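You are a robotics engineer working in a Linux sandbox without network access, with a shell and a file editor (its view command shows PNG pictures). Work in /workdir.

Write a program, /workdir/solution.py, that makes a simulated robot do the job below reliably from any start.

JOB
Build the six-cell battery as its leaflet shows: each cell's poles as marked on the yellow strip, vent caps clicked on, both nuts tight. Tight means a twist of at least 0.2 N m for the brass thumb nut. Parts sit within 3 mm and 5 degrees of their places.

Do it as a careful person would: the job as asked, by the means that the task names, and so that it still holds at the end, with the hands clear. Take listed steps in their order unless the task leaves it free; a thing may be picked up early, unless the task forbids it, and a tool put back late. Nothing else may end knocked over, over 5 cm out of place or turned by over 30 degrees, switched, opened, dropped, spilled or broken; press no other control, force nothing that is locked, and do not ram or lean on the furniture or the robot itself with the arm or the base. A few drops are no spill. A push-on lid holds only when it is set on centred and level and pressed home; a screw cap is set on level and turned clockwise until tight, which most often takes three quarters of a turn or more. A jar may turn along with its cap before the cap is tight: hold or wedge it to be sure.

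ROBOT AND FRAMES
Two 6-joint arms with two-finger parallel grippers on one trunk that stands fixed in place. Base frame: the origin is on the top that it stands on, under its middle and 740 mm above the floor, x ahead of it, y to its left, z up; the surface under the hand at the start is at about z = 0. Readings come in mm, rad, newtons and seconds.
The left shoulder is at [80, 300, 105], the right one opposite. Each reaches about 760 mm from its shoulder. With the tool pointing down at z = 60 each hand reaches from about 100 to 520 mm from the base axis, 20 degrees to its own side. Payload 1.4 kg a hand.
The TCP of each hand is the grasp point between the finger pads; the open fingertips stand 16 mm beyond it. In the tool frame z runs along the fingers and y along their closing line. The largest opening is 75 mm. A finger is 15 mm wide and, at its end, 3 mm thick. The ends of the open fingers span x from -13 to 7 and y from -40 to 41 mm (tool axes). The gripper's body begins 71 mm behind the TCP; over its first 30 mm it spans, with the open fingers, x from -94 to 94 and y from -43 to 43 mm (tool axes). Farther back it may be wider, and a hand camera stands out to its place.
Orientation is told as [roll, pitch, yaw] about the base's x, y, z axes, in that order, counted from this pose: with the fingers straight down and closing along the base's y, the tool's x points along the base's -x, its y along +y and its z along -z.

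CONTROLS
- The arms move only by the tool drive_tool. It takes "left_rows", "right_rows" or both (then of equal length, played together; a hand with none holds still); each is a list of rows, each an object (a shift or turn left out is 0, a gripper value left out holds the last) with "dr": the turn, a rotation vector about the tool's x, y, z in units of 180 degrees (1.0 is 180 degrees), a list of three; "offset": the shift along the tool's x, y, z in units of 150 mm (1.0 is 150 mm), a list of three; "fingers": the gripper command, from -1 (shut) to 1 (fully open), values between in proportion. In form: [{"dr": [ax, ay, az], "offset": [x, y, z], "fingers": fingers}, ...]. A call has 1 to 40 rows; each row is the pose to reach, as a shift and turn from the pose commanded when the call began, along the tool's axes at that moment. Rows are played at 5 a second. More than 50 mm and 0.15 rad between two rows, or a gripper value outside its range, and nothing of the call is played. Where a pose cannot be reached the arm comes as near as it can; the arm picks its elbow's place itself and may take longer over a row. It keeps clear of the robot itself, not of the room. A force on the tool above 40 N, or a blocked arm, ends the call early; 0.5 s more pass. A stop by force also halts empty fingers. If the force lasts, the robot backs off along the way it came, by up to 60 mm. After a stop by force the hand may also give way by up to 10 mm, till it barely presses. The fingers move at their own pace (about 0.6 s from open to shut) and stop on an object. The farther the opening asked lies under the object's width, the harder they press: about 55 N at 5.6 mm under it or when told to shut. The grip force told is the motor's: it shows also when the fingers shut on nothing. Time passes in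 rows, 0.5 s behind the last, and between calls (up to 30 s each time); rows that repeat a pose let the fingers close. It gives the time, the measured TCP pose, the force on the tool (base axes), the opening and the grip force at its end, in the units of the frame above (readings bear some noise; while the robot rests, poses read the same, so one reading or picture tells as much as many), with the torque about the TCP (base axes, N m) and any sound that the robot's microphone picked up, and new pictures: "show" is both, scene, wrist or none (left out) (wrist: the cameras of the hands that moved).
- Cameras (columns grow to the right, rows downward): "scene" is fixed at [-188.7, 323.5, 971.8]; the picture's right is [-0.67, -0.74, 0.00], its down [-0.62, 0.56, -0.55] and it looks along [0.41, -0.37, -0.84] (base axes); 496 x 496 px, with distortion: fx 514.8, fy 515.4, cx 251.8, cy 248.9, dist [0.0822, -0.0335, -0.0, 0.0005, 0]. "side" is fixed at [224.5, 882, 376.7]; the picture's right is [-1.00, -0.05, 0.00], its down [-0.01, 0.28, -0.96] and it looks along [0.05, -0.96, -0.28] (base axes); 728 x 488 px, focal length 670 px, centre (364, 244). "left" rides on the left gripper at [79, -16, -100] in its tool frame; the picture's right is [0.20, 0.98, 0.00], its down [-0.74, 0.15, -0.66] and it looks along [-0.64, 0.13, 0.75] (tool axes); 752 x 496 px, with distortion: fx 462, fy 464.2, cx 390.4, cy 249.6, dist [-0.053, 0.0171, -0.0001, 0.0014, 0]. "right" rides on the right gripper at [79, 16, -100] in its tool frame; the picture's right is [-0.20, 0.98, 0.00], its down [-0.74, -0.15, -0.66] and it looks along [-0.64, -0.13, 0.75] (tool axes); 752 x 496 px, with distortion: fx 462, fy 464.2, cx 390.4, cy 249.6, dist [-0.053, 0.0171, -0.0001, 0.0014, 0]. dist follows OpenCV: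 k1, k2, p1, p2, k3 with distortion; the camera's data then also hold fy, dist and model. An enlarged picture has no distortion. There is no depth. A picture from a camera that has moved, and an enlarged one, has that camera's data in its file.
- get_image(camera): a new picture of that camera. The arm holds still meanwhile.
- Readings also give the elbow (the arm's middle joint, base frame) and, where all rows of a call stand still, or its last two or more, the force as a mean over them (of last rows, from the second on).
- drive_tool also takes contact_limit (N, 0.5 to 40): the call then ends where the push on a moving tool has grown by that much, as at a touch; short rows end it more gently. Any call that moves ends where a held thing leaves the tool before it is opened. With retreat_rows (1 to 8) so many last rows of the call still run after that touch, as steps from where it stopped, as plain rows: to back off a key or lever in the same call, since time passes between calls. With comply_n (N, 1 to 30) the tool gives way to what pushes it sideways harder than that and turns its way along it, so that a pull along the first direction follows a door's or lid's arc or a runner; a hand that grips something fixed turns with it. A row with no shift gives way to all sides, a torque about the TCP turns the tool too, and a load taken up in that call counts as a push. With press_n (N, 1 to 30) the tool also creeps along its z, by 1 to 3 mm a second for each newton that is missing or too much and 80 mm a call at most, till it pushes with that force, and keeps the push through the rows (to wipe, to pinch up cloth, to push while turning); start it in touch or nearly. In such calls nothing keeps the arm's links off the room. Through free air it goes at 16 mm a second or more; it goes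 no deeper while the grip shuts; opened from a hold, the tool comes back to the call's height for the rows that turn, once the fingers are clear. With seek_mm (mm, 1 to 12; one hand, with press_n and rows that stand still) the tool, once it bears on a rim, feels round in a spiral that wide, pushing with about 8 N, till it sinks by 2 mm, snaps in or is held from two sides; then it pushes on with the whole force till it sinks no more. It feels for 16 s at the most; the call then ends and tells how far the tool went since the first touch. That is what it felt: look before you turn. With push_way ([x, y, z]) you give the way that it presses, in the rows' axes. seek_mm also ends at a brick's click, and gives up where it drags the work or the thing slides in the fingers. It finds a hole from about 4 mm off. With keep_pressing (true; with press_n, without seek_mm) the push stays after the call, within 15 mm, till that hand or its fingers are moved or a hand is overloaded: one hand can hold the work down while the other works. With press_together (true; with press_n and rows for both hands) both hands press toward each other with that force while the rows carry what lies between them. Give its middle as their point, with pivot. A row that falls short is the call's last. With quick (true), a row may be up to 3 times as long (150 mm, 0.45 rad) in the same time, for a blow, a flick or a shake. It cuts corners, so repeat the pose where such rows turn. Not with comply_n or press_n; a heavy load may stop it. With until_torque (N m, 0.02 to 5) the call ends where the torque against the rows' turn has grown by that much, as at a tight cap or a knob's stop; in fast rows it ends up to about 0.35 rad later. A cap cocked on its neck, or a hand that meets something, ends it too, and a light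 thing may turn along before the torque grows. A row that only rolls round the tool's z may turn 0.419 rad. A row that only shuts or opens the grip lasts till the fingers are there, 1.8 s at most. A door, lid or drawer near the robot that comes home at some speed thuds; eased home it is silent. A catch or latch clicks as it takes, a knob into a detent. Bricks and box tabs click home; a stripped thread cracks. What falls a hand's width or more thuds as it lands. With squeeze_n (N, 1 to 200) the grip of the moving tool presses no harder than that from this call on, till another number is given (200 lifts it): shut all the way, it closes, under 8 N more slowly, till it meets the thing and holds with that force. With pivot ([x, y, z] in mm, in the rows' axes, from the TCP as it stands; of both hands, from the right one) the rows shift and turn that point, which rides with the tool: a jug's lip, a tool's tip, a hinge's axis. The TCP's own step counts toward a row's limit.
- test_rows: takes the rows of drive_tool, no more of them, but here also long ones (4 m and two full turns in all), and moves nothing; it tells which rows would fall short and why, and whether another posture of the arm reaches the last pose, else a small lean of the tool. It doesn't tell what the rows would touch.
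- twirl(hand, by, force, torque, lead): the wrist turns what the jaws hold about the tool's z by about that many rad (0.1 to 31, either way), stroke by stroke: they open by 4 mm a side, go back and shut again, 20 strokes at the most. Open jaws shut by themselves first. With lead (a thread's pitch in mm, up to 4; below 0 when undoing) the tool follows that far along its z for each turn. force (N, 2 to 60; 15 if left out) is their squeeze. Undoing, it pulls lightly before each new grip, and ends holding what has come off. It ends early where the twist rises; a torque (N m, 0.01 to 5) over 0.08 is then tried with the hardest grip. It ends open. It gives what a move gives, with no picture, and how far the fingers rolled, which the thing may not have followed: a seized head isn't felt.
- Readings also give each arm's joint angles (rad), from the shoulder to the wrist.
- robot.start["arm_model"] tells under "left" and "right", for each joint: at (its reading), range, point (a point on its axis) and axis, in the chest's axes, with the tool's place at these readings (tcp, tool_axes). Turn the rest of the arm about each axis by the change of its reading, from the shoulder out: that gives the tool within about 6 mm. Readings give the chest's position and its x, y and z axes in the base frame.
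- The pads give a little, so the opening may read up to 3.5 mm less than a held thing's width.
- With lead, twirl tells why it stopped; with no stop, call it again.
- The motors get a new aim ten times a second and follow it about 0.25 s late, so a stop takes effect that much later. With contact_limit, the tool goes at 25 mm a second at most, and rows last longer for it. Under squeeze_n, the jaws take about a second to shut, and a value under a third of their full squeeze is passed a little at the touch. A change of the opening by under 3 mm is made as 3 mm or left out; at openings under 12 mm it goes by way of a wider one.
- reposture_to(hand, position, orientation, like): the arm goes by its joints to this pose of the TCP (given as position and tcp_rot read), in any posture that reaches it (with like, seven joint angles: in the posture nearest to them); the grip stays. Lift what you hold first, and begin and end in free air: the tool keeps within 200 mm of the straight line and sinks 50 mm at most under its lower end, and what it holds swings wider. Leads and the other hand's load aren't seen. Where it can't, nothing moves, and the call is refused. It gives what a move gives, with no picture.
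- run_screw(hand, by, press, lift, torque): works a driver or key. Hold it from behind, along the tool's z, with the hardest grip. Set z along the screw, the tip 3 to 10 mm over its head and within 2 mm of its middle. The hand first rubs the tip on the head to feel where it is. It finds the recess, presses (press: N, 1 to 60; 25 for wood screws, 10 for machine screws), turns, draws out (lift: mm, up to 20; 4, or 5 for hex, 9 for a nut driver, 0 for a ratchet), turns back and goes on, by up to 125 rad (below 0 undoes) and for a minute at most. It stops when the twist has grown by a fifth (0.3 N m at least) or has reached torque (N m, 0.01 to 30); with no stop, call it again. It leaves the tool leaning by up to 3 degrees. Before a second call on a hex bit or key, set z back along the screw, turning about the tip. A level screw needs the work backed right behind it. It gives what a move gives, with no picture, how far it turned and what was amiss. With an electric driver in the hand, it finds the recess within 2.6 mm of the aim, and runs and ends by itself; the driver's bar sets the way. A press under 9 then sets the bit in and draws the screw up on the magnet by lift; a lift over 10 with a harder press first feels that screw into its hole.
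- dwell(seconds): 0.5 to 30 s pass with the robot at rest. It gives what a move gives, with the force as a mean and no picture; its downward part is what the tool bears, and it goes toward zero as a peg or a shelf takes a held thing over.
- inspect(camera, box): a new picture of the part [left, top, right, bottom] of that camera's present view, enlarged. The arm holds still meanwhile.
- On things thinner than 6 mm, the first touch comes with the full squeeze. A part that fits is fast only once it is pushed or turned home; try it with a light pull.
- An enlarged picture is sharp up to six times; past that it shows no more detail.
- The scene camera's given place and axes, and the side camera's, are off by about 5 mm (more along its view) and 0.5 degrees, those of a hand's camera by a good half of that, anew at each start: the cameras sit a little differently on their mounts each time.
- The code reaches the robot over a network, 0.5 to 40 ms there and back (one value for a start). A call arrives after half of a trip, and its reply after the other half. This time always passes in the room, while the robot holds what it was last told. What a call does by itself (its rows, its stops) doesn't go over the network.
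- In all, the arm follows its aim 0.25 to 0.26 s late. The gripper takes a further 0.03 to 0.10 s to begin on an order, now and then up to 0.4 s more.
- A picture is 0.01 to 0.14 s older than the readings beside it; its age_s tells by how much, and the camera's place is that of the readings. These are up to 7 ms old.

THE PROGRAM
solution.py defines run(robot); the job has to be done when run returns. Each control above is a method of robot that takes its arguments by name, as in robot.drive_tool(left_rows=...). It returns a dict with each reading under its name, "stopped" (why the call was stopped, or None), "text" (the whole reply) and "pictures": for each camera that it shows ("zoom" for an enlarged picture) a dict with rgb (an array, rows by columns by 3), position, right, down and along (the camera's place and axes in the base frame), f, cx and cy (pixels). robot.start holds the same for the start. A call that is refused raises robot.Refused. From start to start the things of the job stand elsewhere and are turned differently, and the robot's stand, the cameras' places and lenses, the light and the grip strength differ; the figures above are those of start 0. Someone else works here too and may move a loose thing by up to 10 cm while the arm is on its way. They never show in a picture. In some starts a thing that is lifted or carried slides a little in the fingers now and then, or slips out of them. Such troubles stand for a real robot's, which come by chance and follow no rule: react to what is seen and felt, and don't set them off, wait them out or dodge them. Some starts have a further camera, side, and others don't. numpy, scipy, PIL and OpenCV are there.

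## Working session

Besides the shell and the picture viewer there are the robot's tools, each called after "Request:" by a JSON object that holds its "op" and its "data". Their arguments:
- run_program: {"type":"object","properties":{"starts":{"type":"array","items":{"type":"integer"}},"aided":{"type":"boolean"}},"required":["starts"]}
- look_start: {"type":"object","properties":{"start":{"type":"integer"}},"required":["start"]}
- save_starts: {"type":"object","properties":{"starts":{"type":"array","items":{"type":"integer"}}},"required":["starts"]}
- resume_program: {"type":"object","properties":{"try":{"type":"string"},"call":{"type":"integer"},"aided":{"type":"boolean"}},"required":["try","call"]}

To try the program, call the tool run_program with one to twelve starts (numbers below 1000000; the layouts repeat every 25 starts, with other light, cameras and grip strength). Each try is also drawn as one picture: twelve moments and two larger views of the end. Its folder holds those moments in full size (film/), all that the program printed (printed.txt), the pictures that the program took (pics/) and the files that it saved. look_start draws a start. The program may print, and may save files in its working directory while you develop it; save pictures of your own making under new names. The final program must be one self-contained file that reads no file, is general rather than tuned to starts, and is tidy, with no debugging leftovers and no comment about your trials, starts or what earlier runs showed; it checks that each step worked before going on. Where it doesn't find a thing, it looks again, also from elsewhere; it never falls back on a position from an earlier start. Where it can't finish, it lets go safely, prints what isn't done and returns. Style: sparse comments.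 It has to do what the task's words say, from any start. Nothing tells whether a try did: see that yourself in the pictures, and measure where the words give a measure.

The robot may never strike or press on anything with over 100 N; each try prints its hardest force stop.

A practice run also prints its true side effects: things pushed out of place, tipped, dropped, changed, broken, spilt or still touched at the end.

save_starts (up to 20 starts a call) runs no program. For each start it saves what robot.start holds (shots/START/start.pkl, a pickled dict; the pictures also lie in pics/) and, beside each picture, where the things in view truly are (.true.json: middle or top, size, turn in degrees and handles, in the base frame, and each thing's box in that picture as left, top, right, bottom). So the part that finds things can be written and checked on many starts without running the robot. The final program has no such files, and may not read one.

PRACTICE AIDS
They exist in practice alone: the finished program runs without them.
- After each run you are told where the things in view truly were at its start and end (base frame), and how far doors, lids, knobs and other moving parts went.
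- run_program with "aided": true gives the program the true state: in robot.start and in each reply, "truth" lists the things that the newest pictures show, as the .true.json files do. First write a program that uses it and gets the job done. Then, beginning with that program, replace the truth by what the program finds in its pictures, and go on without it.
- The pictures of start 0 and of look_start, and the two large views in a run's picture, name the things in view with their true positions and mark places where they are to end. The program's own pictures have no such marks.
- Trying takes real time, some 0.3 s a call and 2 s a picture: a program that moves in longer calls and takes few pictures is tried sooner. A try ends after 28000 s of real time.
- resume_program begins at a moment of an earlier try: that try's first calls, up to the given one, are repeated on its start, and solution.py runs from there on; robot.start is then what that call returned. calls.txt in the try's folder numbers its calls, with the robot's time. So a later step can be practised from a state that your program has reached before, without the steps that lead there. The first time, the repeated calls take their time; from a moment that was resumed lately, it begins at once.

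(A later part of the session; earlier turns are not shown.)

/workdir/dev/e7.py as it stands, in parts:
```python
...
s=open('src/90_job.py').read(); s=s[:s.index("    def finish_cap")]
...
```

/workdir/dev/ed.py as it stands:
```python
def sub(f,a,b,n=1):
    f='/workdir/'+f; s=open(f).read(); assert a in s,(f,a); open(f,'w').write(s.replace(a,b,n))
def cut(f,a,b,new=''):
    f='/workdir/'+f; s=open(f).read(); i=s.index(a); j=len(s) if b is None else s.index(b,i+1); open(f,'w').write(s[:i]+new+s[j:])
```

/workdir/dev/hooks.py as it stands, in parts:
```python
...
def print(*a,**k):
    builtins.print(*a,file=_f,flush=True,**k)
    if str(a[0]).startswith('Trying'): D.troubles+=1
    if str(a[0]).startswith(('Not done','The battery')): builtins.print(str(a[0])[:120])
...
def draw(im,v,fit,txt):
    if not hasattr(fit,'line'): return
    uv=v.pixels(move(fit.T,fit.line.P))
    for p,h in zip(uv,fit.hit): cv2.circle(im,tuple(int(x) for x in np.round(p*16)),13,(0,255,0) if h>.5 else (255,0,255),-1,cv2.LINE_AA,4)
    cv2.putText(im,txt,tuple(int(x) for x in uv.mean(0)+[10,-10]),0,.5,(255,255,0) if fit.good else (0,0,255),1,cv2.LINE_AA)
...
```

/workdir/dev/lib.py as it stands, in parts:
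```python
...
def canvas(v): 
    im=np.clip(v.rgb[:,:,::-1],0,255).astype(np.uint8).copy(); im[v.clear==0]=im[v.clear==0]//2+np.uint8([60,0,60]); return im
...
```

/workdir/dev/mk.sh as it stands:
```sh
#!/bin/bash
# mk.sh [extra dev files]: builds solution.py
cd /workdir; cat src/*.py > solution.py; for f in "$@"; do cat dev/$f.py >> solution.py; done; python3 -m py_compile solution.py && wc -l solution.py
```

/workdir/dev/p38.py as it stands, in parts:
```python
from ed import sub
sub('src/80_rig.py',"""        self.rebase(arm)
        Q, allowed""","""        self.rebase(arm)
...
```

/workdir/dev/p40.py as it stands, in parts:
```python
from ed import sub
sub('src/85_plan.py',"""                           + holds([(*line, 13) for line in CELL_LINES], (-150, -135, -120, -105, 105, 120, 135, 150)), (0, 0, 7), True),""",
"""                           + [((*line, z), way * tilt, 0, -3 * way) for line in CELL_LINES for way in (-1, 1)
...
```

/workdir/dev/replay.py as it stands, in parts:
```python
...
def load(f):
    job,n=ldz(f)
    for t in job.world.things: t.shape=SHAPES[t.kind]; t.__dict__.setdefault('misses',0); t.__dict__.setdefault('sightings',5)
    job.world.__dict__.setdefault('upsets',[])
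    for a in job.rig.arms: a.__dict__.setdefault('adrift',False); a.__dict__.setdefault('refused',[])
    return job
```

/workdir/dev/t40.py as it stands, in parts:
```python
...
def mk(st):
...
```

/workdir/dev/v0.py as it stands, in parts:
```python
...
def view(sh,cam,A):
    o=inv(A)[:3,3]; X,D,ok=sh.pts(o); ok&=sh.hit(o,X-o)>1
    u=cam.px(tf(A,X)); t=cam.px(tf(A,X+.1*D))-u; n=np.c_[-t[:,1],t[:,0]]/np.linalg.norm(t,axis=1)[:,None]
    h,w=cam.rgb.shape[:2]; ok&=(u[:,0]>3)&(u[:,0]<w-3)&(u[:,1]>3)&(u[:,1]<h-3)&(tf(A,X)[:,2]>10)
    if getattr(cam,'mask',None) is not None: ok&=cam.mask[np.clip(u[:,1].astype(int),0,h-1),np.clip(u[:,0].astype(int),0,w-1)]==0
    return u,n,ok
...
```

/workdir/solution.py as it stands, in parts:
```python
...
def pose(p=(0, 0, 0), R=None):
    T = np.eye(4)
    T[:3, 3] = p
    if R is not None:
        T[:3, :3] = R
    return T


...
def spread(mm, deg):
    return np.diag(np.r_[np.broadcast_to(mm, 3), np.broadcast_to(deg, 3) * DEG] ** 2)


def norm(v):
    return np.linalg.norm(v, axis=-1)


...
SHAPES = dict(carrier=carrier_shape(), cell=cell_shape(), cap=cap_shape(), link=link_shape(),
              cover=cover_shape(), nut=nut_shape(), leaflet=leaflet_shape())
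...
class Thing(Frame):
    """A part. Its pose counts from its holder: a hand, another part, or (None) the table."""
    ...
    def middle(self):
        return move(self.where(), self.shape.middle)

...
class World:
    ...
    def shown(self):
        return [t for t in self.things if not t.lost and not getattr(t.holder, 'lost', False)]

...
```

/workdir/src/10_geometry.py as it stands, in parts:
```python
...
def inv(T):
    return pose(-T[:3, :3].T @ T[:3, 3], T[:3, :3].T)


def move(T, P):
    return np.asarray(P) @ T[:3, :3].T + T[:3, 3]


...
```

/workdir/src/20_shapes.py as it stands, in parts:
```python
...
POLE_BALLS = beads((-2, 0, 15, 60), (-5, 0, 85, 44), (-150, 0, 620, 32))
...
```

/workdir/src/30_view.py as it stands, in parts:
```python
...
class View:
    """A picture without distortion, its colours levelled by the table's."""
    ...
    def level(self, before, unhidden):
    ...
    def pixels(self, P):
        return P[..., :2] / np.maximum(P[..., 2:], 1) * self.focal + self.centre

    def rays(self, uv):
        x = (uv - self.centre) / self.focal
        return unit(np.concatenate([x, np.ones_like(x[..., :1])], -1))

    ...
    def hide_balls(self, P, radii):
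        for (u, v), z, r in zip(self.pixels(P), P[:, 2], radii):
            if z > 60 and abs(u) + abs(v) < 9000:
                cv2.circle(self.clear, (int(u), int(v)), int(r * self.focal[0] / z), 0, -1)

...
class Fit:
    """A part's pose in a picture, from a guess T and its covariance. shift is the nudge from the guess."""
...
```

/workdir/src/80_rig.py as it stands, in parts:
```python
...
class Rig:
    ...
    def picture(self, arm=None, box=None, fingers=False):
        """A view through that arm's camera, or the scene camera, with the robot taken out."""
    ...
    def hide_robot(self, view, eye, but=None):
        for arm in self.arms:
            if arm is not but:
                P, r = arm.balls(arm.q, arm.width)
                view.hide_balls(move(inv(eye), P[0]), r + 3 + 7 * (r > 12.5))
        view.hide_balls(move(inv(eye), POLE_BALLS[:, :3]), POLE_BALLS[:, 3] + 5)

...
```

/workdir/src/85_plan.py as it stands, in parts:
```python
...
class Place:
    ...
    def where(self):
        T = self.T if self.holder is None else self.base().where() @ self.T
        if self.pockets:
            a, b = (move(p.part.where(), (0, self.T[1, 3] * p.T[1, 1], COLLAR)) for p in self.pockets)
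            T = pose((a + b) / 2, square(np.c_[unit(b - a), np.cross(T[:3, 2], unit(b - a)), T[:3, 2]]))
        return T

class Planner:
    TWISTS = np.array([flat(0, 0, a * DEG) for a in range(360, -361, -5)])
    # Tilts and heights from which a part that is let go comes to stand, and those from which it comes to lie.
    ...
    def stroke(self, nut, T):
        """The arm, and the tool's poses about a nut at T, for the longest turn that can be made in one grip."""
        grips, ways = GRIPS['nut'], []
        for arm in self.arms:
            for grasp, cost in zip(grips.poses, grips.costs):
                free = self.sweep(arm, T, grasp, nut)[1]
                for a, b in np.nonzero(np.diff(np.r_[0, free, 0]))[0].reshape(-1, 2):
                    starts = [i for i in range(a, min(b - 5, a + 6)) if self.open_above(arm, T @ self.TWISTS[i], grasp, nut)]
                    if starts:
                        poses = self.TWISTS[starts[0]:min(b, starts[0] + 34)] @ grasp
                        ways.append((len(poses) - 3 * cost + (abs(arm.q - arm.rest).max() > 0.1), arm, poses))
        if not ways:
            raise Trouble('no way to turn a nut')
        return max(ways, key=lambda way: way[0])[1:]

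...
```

View /workdir/dev/m2.png

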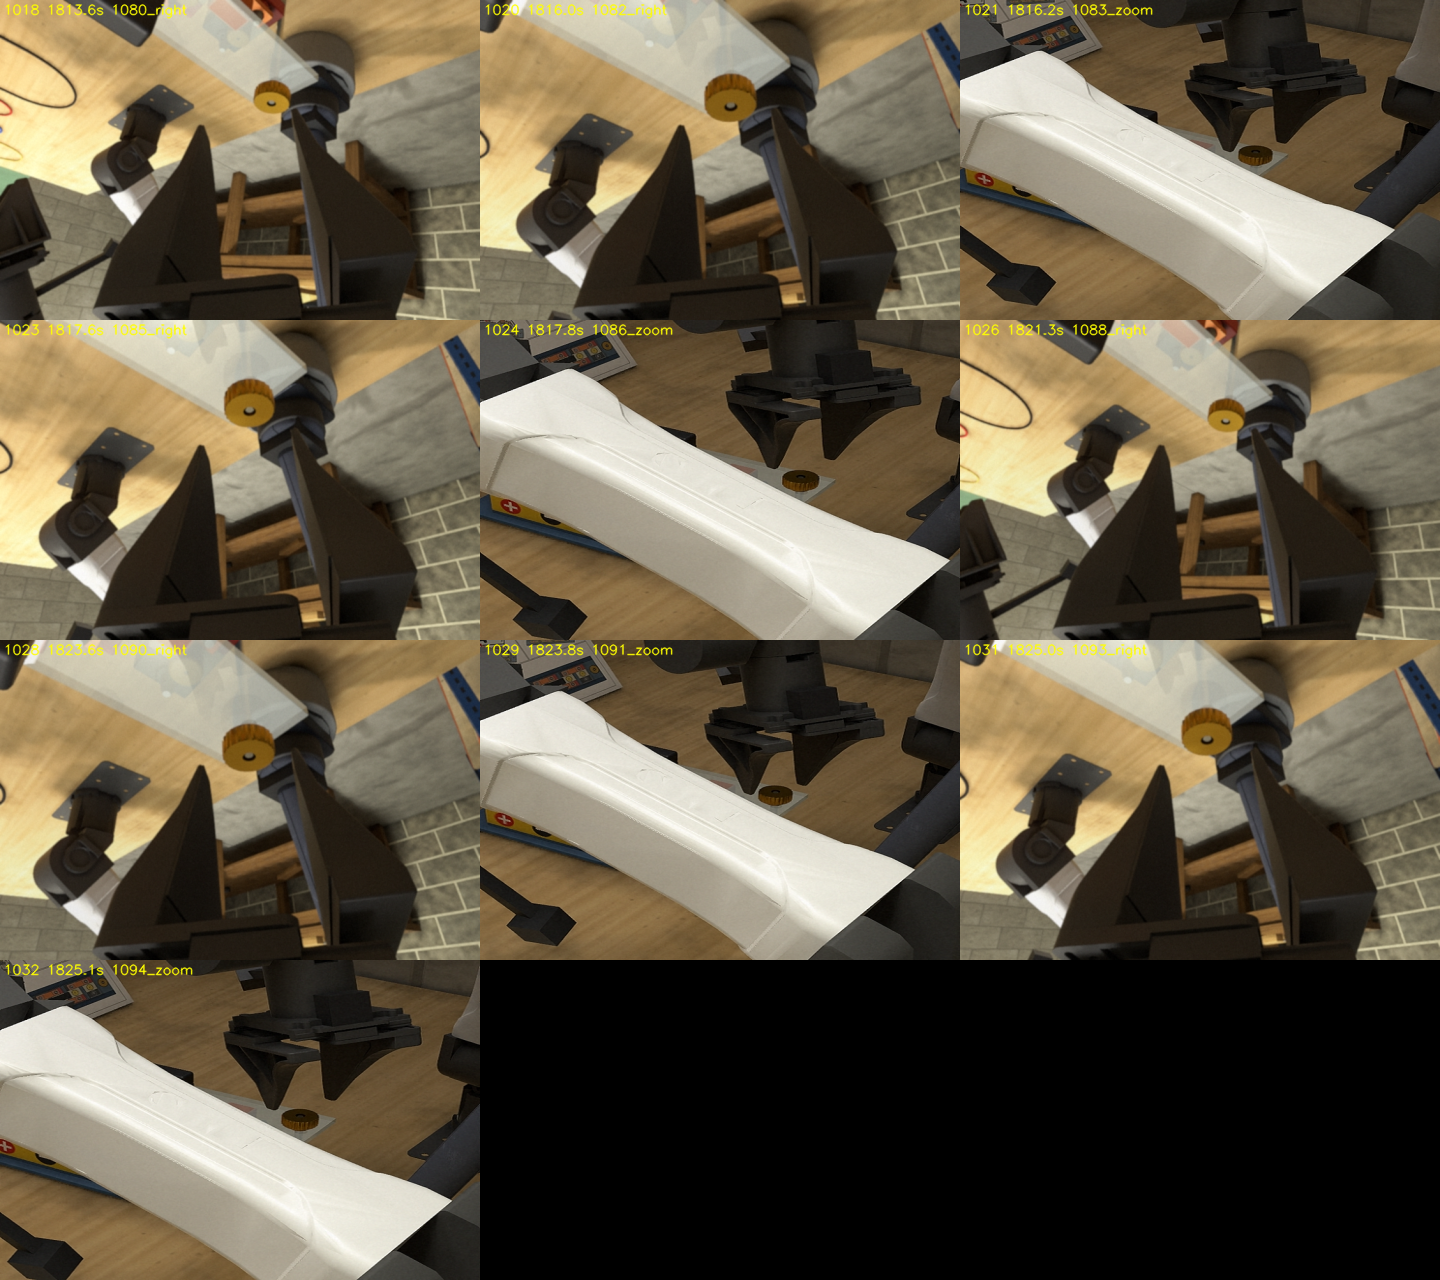

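View /workdir/dev/m4.png

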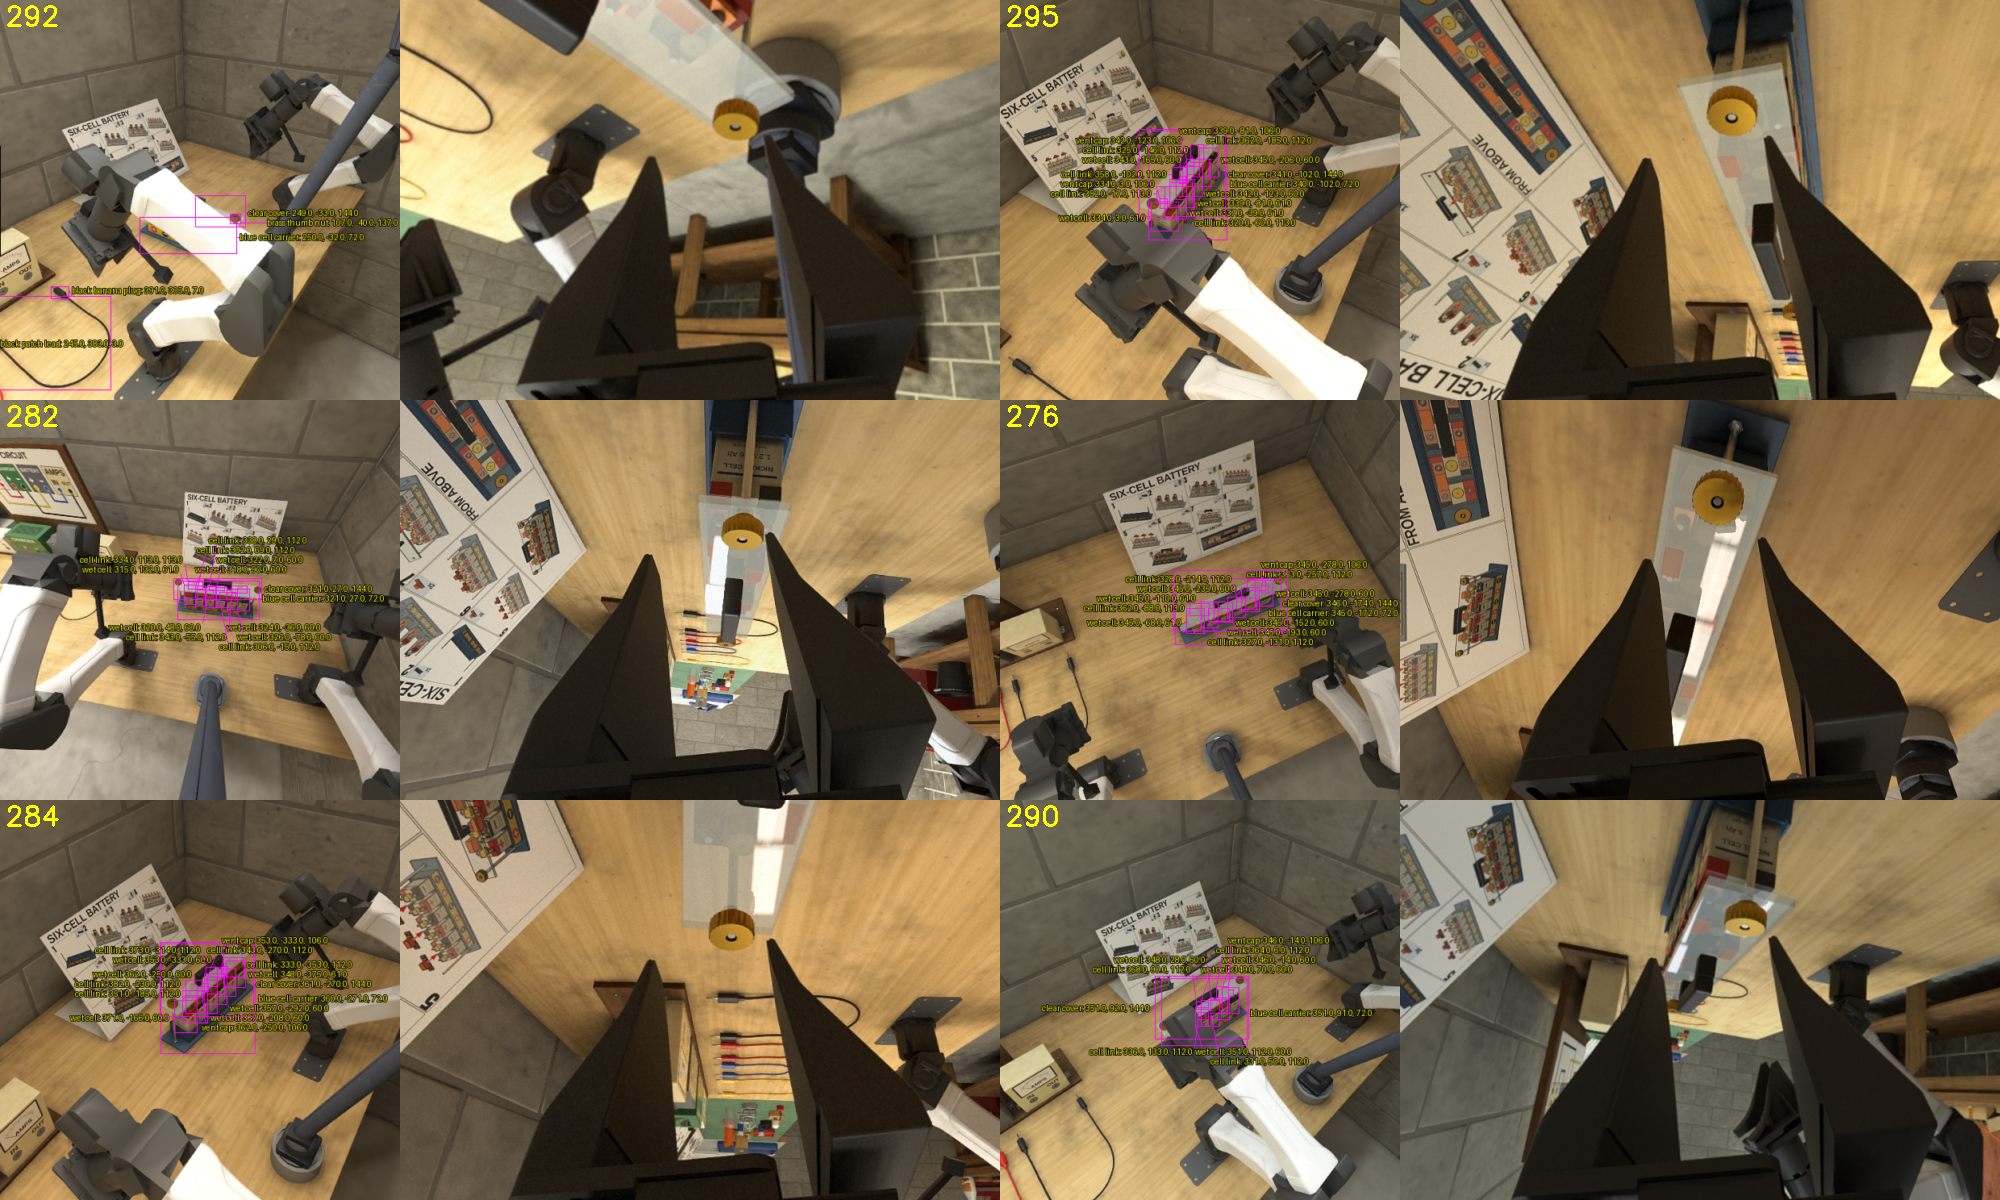

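```bash
cd /workdir && export OMP_NUM_THREADS=1 && cat src/30_view.py; cat > dev/t95.py <<'EOF'
from lib import *
import json
ims=[]
for n in ('1082','1090','1080'):
    f=f'/workdir/runs/056_start292/pics/{n}_right'; j=json.load(open(f+'.json')); j['rgb']=cv2.imread(f+'.png')[:,:,::-1]
    v=View(j); v.hide_balls(move(inv(v.given),POLE_BALLS[:,:3]),POLE_BALLS[:,3]+5); ims.append(canvas(v))
cv2.imwrite('/workdir/dev/m1.png',np.hstack(ims))
EOF
PYTHONPATH=$PYTHONPATH:dev python3 dev/t95.py
```

```text
# ---------------------------------------------------------------- pictures

TABLE_RGB = np.array([200.0, 160, 100])
# Colours of each stuff once the table reads TABLE_RGB: log red/green, log green/blue, log brightness, and their spreads.
COLOURS = {
    WOOD: [(.215, .45, 0, .03, .06, .3)],
    BLUE: [(-.27, -.19, -.8, .09, .08, .45)],
    THREAD: [(.18, .26, -.8, .07, .08, .3), (.08, .13, -.3, .08, .09, .45)],
    RED: [(1.17, .22, -.45, .2, .13, .3), (.7, .12, -.25, .15, .08, .25), (.98, .38, -1.05, .13, .09, .2)],
    BLACK: [(.05, .08, -1.1, .05, .06, .33), (.17, .28, -1.3, .06, .1, .27)],
    CREAM: [(.07, .23, .2, .035, .05, .25), (.17, .39, -.1, .04, .06, .3), (.21, .46, -.8, .04, .06, .2)],
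    STEEL: [(.08, .13, -.3, .08, .09, .45), (.2, .33, -.45, .06, .06, .25)],
    ORANGE: [(.76, 1.0, -.35, .07, .22, .3), (.58, .52, -.2, .07, .1, .25), (.87, .92, -1.1, .09, .14, .2)],
    COPPER: [(.6, .62, -.6, .1, .16, .3), (.37, .42, -.3, .06, .07, .35), (.75, .78, -1.2, .07, .1, .2)],
    YELLOW: [(.25, 1.6, -.2, .055, .3, .32), (.12, .9, .15, .035, .1, .15), (.35, 1.6, -.7, .05, .28, .25)],
    BRASS: [(.35, 1.1, -.8, .08, .22, .4), (.24, .95, .1, .06, .13, .25), (.48, 1.45, -.65, .05, .18, .28)],
    CLEAR: [(.1, .22, 0, .04, .06, .3)],
    DARK: [(.15, .3, -1.4, .2, .4, .45)],
    PAPER: [(.03, .06, .2, .035, .05, .25)],
    FINGER: [(.13, .25, -1.15, .07, .12, .25)],
    GLOSS: [(.24, .95, .1, .06, .2, .25), (.05, .3, .45, .07, .25, .12), (.35, 1.1, -.8, .08, .22, .4), (.48, 1.45, -.65, .05, .18, .28)],
}


def tint(rgb):
    v = np.log(rgb + 10.0)
    return np.stack([v[..., 0] - v[..., 1], v[..., 1] - v[..., 2], np.log((rgb.mean(-1) + 10) / 163)], -1)


def colour_table():
    shades = tint(np.indices((64, 64, 80)).reshape(3, -1).T[:, ::-1] * 4 + 2.0).astype(np.float32)
    table = np.zeros((len(COLOURS), len(shades)), np.float32)
    for stuff, blobs in COLOURS.items():
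        for blob in np.array(blobs, np.float32):
            far = (((shades - blob[:3]) / blob[3:]) ** 2).sum(1)
            table[stuff] = np.maximum(table[stuff], 1 / (1 + (far / 7) ** 3))
    return table, shades[:, 2].copy()


LIKENESS, BRIGHTNESS = colour_table()
SHADE = np.array([blobs[0][2] for blobs in COLOURS.values()], np.float32)


def table_colour(px, before):
    """The table's colour among these pixels; the earlier value where too little of it shows."""
    t = tint(px * (TABLE_RGB / before))
    near = (abs(t[:, 0] - 0.22) < 0.06) & (abs(t[:, 1] - 0.47) < 0.12) & (t[:, 2] > -0.8)
    return np.median(px[near], 0) if near.sum() >= 300 else before


class View:
    """A picture without distortion, its colours levelled by the table's."""

    def __init__(self, shot, fixed=False):
        rgb, self.fixed = np.ascontiguousarray(shot['rgb']), fixed
        self.given = pose(shot['position'], square(np.c_[shot['right'], shot['down'], shot['along']]))
        self.focal = np.array([shot['f'], shot.get('fy', shot['f'])])
        self.centre = np.array([shot['cx'], shot['cy']]) - 0.5
        self.size = np.array(rgb.shape[1::-1])
        self.clear = np.ones(rgb.shape[:2], np.uint8)
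        if shot.get('dist') is not None:
            K = np.c_[np.r_[np.diag(self.focal), [[0, 0]]], np.r_[self.centre, 1]]
            grid = cv2.initUndistortRectifyMap(K, np.array(shot['dist'], float), None, K, rgb.shape[1::-1], cv2.CV_32F)
            rgb = cv2.remap(rgb, *grid, cv2.INTER_CUBIC, borderMode=cv2.BORDER_REPLICATE)
            self.clear = cv2.remap(self.clear, *grid, cv2.INTER_NEAREST)
        self.clear[[0, 1, -2, -1]] = self.clear[:, [0, 1, -2, -1]] = 0
        self.rgb = cv2.GaussianBlur(rgb.astype(np.float32), (0, 0), 0.7)

    def level(self, before, unhidden):
        uv = np.mgrid[:self.size[0]:6, :self.size[1]:6].T
        rays, eye = self.rays(uv) @ self.given[:3, :3].T, self.given[:3, 3]
        bare = (rays[..., 2] < -0.15) & (self.at(unhidden, uv) > 0)
        px = self.at(self.rgb, uv[bare])
        if before is None:
            # Between the arms, the commonest warm colour is the table's.
            amid = px[(abs((eye - rays[bare] * eye[2] / rays[bare][:, 2:])[:, :2] - (260, 0)) < (290, 440)).all(1)]
            t = tint(amid := amid[::1 + len(amid) // 600] if len(amid) > 20 else px[::20])
            warm = t[:, 0] + t[:, 1] >= np.percentile(t[:, 0] + t[:, 1], 75) - 0.12
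            alike = (abs(t[warm, None] - t[warm]) < (0.03, 0.06, 0.5)).all(-1)
            before = table_colour(px, np.median(amid[warm][alike[alike.sum(1).argmax()]], 0))
        self.wood = table_colour(px, before)
        self.rgb *= np.float32(TABLE_RGB / self.wood)
        c = np.minimum(self.rgb * 0.25, [79, 63, 63]).astype(np.int32)
        self.code = (c[..., 2] * 64 + c[..., 1]) * 80 + c[..., 0]

    def pixels(self, P):
        return P[..., :2] / np.maximum(P[..., 2:], 1) * self.focal + self.centre

    def rays(self, uv):
        x = (uv - self.centre) / self.focal
        return unit(np.concatenate([x, np.ones_like(x[..., :1])], -1))

    def at(self, layer, uv):
        u = np.clip(uv[..., 0] + 0.5, 0, self.size[0] - 1).astype(np.int32)
        v = np.clip(uv[..., 1] + 0.5, 0, self.size[1] - 1).astype(np.int32)
        return layer[v, u]

    def like(self, stuff):
        return LIKENESS[stuff][self.code]

    def hide(self, P, margin=0, layer=None):
        """Takes the outline of these points (camera frame) out of the picture."""
        P = P[P[:, 2] > 8]
        if len(P) > 2:
            hull = cv2.convexHull(np.clip(self.pixels(P), -5000, 5000).astype(np.int32))
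            layer = self.clear if layer is None else layer
            cv2.fillConvexPoly(layer, hull, 0)
            if margin:
                cv2.polylines(layer, [hull], True, 0, 2 * margin)

    def hide_balls(self, P, radii):
        for (u, v), z, r in zip(self.pixels(P), P[:, 2], radii):
            if z > 60 and abs(u) + abs(v) < 9000:
                cv2.circle(self.clear, (int(u), int(v)), int(r * self.focal[0] / z), 0, -1)

    def spots(self, weight, least):
        """Middles and areas of the patches where the weight is high."""
        _, _, stats, middles = cv2.connectedComponentsWithStats(np.uint8(weight > 0.5) & self.clear)
        big = np.nonzero(stats[1:, 4] >= least)[0] + 1
        return middles[big], stats[big, 4]


# ---------------------------------------------------------------- fitting a shape to a picture

RANDOM = np.random.default_rng(0).standard_normal((1500, 6))


class Outline:
    """The edge points of a part that a camera can see. T and the others' poses are in the camera's frame."""

    def __init__(self, view, shape, T, others, most=260, cut=True):
        eye = inv(T)[:3, 3]
        P, along, out, inner, outer = shape.outline(eye)
        self.whole = len(P)
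        Pc = move(T, P)
        keep = np.nonzero((Pc[:, 2] > 25) & (view.at(view.clear, view.pixels(Pc)) >= cut))[0]
        if len(keep) > 2 * most:
            keep = keep[np.argsort(RANDOM[keep % 1500, 0])[:2 * most]]
        P, along, out, inner, outer, Pc = (a[keep] for a in (P, along, out, inner, outer, Pc))
        far = norm(Pc)
        gap = np.maximum(2 * far / view.focal[0], 0.5)[:, None] * (out @ T[:3, :3].T)
        rays = unit(np.r_[Pc, Pc + gap])
        depth, stuff = shape.cast(eye, rays @ T[:3, :3])
        hidden = depth[:len(P)] < far - 1.5
        for other, To in others:
            middle = move(To, other.middle)
            if (norm(np.cross(rays, middle)) < other.size).any():
                d, s = other.cast(inv(To)[:3, 3], rays @ To[:3, :3], 0)
                hidden |= np.minimum(d[:len(P)], d[len(P):]) < far - 1.5
                depth, stuff = np.minimum(d, depth), np.where(d < depth, s, stuff)
        behind = np.where(np.isfinite(depth), stuff, WOOD)[len(P):]
        seen = np.nonzero(~hidden)[0]
        self.share = len(seen) / max(len(P), 1) * min(1, len(P) / min(self.whole, 2 * most))
        seen = seen[np.argsort(RANDOM[seen, 1])[:most]]
        self.P, self.along, self.out, self.inner = P[seen], along[seen], out[seen], inner[seen]
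        self.outer = np.where(outer < 0, behind, outer)[seen]

    def project(self, view, T):
        """Pixels, outward normals in the picture, and the pixels' change per nudge of the part."""
        Pc, R = move(T, self.P), T[:3, :3]
        z = np.maximum(Pc[:, 2], 10)[:, None, None]
        D = (R[:2] - Pc[:, :2, None] / z * R[2]) * view.focal[:, None] / z
        t = (D @ self.along[:, :, None])[..., 0]
        n = unit(t[:, ::-1] * [1, -1])
        n *= np.sign((n * (D @ self.out[:, :, None])[..., 0]).sum(1))[:, None]
        return view.pixels(Pc), n, np.concatenate([D, np.cross(self.P[:, None], D)], 2)

    def match(self, view, uv, n, width):
        """How well the colours on both sides of the edges agree with the part's, for many placings at once."""
        inside, outside = view.at(view.code, uv - min(width, 3) * n), view.at(view.code, uv + width * n)
        a = LIKENESS[self.inner, inside]
        step = a - LIKENESS[self.inner, outside]
        step += 0.5 * (LIKENESS[self.outer, outside] - LIKENESS[self.outer, inside])
        drop = np.clip(SHADE[self.inner] - SHADE[self.outer], -1, 1)
        step += drop * np.clip(1.5 * (BRIGHTNESS[inside] - BRIGHTNESS[outside]), -0.7, 0.7)
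        weight = np.where(np.isin(self.inner, (CREAM, STEEL, CLEAR)), 0.5, 1)
        return (np.where(view.at(view.clear, uv), 0.6 * a + step, 0.6) * weight).mean(-1)

    def edges(self, view, uv, n, reach):
        """Where along each normal the picture has a fitting edge, and how sure that is."""
        s = np.arange(-reach - 2, reach + 2.01, 0.5)
        grid = (uv[:, None] + s[:, None] * n[:, None]).astype(np.float32)
        rgb = cv2.remap(view.rgb, grid, None, cv2.INTER_LINEAR, borderMode=cv2.BORDER_REPLICATE)
        d = rgb[:, 3:] - rgb[:, :-3]
        slope = norm(d + 1.2 * (d - d.mean(-1, keepdims=True)))
        slope = (slope[:, 1:] + slope[:, :-1]) / 2
        left, mid, right = slope[:, 1:-3], slope[:, 2:-2], slope[:, 3:-1]
        strength = (mid / (rgb[:, 4:-4].mean(-1) + 25)) ** 2
        like = LIKENESS[self.inner[:, None], view.at(view.code, grid)]
        differs = (self.inner != self.outer)[:, None]
        sure = strength / (strength + 0.012) * (0.2 + 0.8 * like[:, :-8]) * (1 - 0.5 * differs * like[:, 8:])
        sure *= (mid >= left) & (mid > right) & (view.at(view.clear, grid[:, 4:-4]) > 0)
        k = np.arange(len(uv)), np.argmax(sure * np.exp(-(s[4:-4] / reach) ** 2), 1)
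        bend = np.maximum(2 * mid[k] - left[k] - right[k], 1e-6)
        return s[4:-4][k[1]] + np.clip(0.25 * (right[k] - left[k]) / bend, -0.3, 0.3), sure[k], like[k]


def search(view, line, T, cov):
    """The likeliest nudge by the colours alone, from draws that close in on it."""
    uv, n, J = line.project(view, T)
    info, mean, size = np.linalg.inv(cov), np.zeros(6), np.ptp(uv, axis=0).min()
    for count in (1500, 600, 400, 400, 400, 400):
        blur = np.sqrt(np.einsum('nij,jk,nik->n', J, cov, J).mean() / 2)
        if blur < 1.3:
            break
        draws = mean + 1.3 * np.r_[[[0] * 6], RANDOM[:count]] @ np.linalg.cholesky(cov).T
        spots = np.float32(uv) + (np.float32(draws) @ np.float32(J.reshape(-1, 6).T)).reshape(len(draws), -1, 2)
        score = line.match(view, spots, np.float32(n), np.clip(0.4 * blur, 1.5, max(size / 5, 1.5)))
        best = draws[np.argsort(((draws @ info) * draws).sum(1) * 0.006 - score)[:25]]
        share = unit(np.arange(25.0, 0, -1)) ** 2
        mean = share @ best
        cov = 0.8 * (best - mean).T * share @ (best - mean) + 0.06 * cov
    return mean


class Fit:
    """A part's pose in a picture, from a guess T and its covariance. shift is the nudge from the guess."""

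    def __init__(self, view, shape, T, cov, others=()):
        self.T, self.shift, self.info, self.score, self.count, self.share = T, np.zeros(6), np.zeros((6, 6)), 0, 0, 0
        self.surprise = 0
        line = Outline(view, shape, T, others, 150)
        if len(line.P) < 12:
            return
        prior, self.shift = np.linalg.inv(cov), search(view, line, T, cov)
        for reach in (6, 4, 3, 2, 2):
            self.T = T @ nudge(self.shift)
            if reach > 2:
                line = Outline(view, shape, self.T, others)
            self.count, self.share = len(line.P), line.share
            if self.count < 12:
                return
            uv, n, J = line.project(view, self.T)
            off, sure, like = line.edges(view, uv, n, reach)
            J, step = (n[:, None] @ J)[:, 0], np.zeros(6)
            for _ in range(4):
                miss = off - J @ step
                w = sure / (1 + (miss / (0.3 * reach)) ** 2) * min(1, 60 / self.count) / 0.4
                self.info = J.T * w @ J
                step = np.linalg.solve(self.info + prior, J.T @ (w * off) - prior @ self.shift)
            self.shift = self.shift + step
        self.T, self.line, self.hit = T @ nudge(self.shift), line, np.minimum(2 * sure, 1) * (abs(miss) < 1.2)
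        self.score = (self.hit * (0.3 + 0.7 * like)).mean()
        self.surprise, self.pull = self.shift @ prior @ self.shift, (self.info + prior) @ self.shift
```

View /workdir/dev/m1.png

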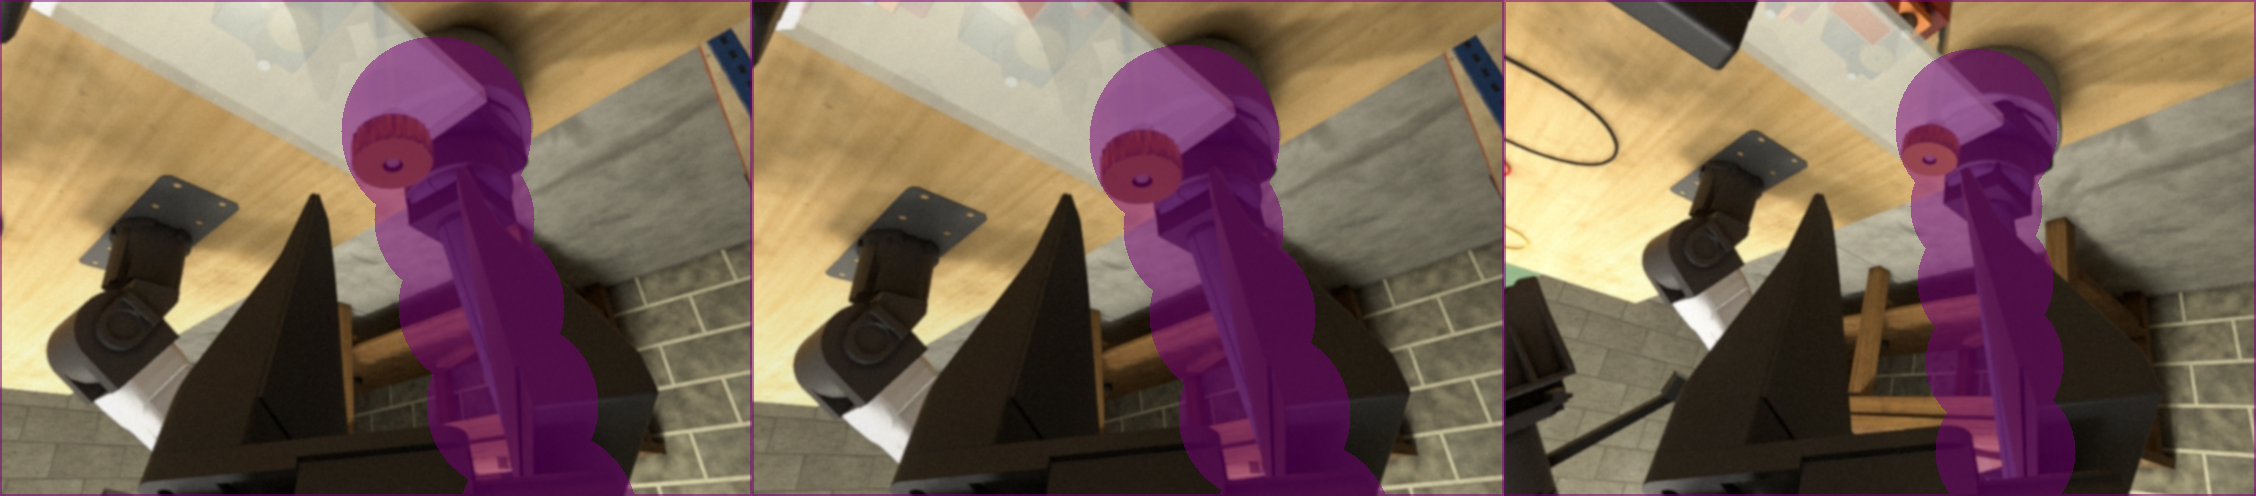

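```bash
cd /workdir && export OMP_NUM_THREADS=1 && grep -n "hide_balls" src/*.py && cat > dev/p41.py <<'EOF'
from ed import sub
sub('src/30_view.py',"""    def hide_balls(self, P, radii):
        for (u, v), z, r in zip(self.pixels(P), P[:, 2], radii):
            if z > 60 and abs(u) + abs(v) < 9000:
                cv2.circle(self.clear, (int(u), int(v)), int(r * self.focal[0] / z), 0, -1)
""","""    def hide_balls(self, P, radii, spared):
        \"\"\"Takes these balls (camera frame) out of the picture, but for where a spared one lies in front.\"\"\"
        layer, uv = np.ones_like(self.clear), self.pixels(P)
        for i in np.argsort(radii * ~spared - norm(P)):
            if P[i, 2] > 60 and abs(uv[i]).sum() < 9000:
                cv2.circle(layer, (int(uv[i, 0]), int(uv[i, 1])), int(radii[i] * self.focal[0] / P[i, 2]), int(spared[i]), -1)
        self.clear &= layer
""")
sub('src/80_rig.py',"""        for arm in self.arms:
            if arm is not but:
                P, r = arm.balls(arm.q, arm.width)
                view.hide_balls(move(inv(eye), P[0]), r + 3 + 7 * (r > 12.5))
        view.hide_balls(move(inv(eye), POLE_BALLS[:, :3]), POLE_BALLS[:, 3] + 5)
""","""        parts = [np.r_[t.middle(), t.shape.size + 5] for t in self.world.shown() if but and t.shape.size < 100]
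        arms = [arm.balls(arm.q, arm.width) for arm in self.arms if arm is not but]
        balls = np.vstack(parts + [np.c_[P[0], r + 3 + 7 * (r > 12.5)] for P, r in arms] + [POLE_BALLS + (0, 0, 0, 5)])
        view.hide_balls(move(inv(eye), balls[:, :3]), balls[:, 3], np.arange(len(balls)) < len(parts))
""")
sub('src/85_plan.py',"""        return T

class Planner""","""        return T


class Planner""")
EOF
cd dev && python3 p41.py && cd .. && cat > dev/t95.py <<'EOF'
from t40 import *
print({k:round(s.size) for k,s in SHAPES.items()})
job=mk(17); rig=job.rig; W=job.world; arm=rig.arms[1]
nut=Thing(job.belief,'nut',pose((107,-40,129.)),spread(8,3)); W.things.append(nut)
ims=[]
for n in ('1082','1090','1080'):
    f=f'/workdir/runs/056_start292/pics/{n}_right'; j=json.load(open(f+'.json')); j['rgb']=cv2.imread(f+'.png')[:,:,::-1]
    v=View(j); ray=v.rays(np.array({'1082':(392,150),'1090':(390,166),'1080':(426,150)}[n],float)); w=v.given[:3,:3]@ray
    nut.T=pose(v.given[:3,3]+w*(137-v.given[2,3])/w[2]-nut.shape.middle); print(nut.middle())
    t=time.time(); rig.hide_robot(v,v.given,arm); print(time.time()-t); v.level(None,v.clear)
    fit=Fit(v,nut.shape,inv(v.given)@nut.T,spread(4,4)); im=canvas(v); draw(im,v,fit); print(fit.score,fit.share,fit.count); ims.append(im)
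v=rig.picture(); im=np.zeros_like(ims[0]); c=canvas(v)[:496,:752]; im[:c.shape[0],:c.shape[1]]=c; ims.append(im)
cv2.imwrite('/workdir/dev/m1.png',np.vstack([np.hstack(ims[:2]),np.hstack(ims[2:])]))
EOF
PYTHONPATH=$PYTHONPATH:dev python3 dev/t95.py; dev/mk.sh; python3 -m pyflakes solution.py 2>&1 | head; grep -n "#" solution.py | cut -c1-170
```

```text
src/30_view.py:113:    def hide_balls(self, P, radii):
src/80_rig.py:126:                view.hide_balls(move(inv(eye), P[0]), r + 3 + 7 * (r > 12.5))
src/80_rig.py:127:        view.hide_balls(move(inv(eye), POLE_BALLS[:, :3]), POLE_BALLS[:, 3] + 5)
{'carrier': 175, 'cell': 60, 'cap': 14, 'link': 32, 'cover': 160, 'nut': 20, 'leaflet': 264}
[118.1  -45.59 137.  ]
0.0018024444580078125
0.8137253624636952 0.8913043478260869 82
[117.53 -45.54 137.  ]
0.0017654895782470703
0.82511538851648 0.8913043478260869 82
[116.67 -49.84 137.  ]
0.003054380416870117
0.8959990978301542 0.9347826086956522 86
2553 solution.py
python3.13: No module named pyflakes
12:# ---------------------------------------------------------------- geometry
183:# ---------------------------------------------------------------- the parts' shapes (mm)
401:    s.hull[0, 3] = s.hi[0] = 90  # its prop
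408:# One finger, y counted from its inner face: the outline that its camera sees, and two convex pieces that hold it.
464:# ---------------------------------------------------------------- pictures
467:# Colours of each stuff once the table reads TABLE_RGB: log red/green, log green/blue, log brightness, and their spreads.
538:            # Between the arms, the commonest warm colour is the table's.
589:# ---------------------------------------------------------------- fitting a shape to a picture
713:# ---------------------------------------------------------------- what is believed, and how firmly
808:# ---------------------------------------------------------------- one arm
811:TUCKED = np.array([-0.4, 1.8, 1.45, 0, 0])  # slews past the pole and the walls
1014:# ---------------------------------------------------------------- the table and what stands on it
1018:# To find a part: its telling stuff, the least area of that (mm2), turns to try, how far to look round it, in what steps.
1023:# How a part that has fallen over can lie on the table: the axes that it tips about, and the angles.
1239:                    if other.kind == 'carrier' and depth < np.inf:  # its strip
1374:# ---------------------------------------------------------------- keeping clear
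1380:# Degenerate geometry shows as one of the last two.
1495:# ---------------------------------------------------------------- moving and looking
1559:        if 0 < arm.opening < arm.width - 2:  # the robot guards its body by the opening that a call begins with
1758:# ---------------------------------------------------------------- ways to hold a part
1764:    # By kind: turns that leave the part alike, the rise that frees the fingers, and the height to lift it by.
1797:# For tight corners: the closing line slants, and the fingers square the part as they shut.
1816:# The height over its place at which a part first meets what takes it. A nut's place is where the thread begins.
1839:    # Tilts and heights from which a part that is let go comes to stand, and those from which it comes to lie.
1897:        if place.kind == 'cap' and place.holder:  # a finger between a cap and a post wedges, and lifts the cell
2026:# ---------------------------------------------------------------- the job
2033:    # How near a part must be over its place before it goes down.
2037:    # Where else to aim if it doesn't go in: mm along and across the line of sight, and degrees. For the rest, and for the cover.
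2041:    # Twists (N m) as read, with the joints' friction: from where a nut bears, and where it is well tight.
2075:        # One nut run home alone would tip the cover, so the other is brought down to it first.
```

View /workdir/dev/m1.png

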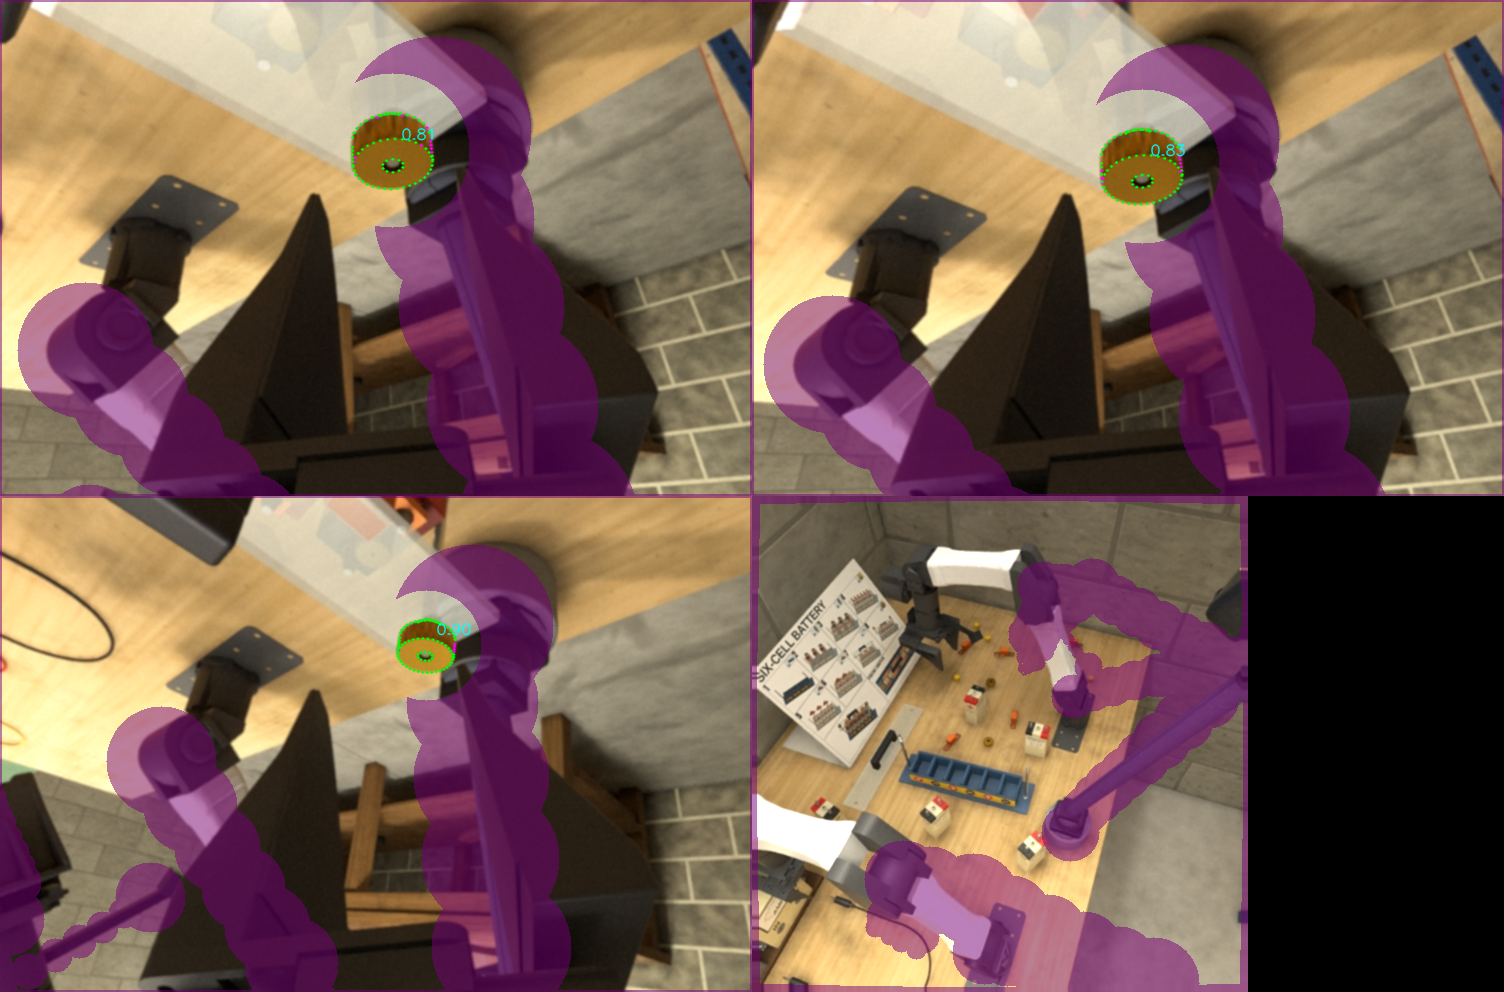

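```bash
cd /workdir && rm -rf bak/src_n; cp -r src bak/src_n; dev/mk.sh; grep -c "pickle\|open(" solution.py
```

```text
2553 solution.py
0
```

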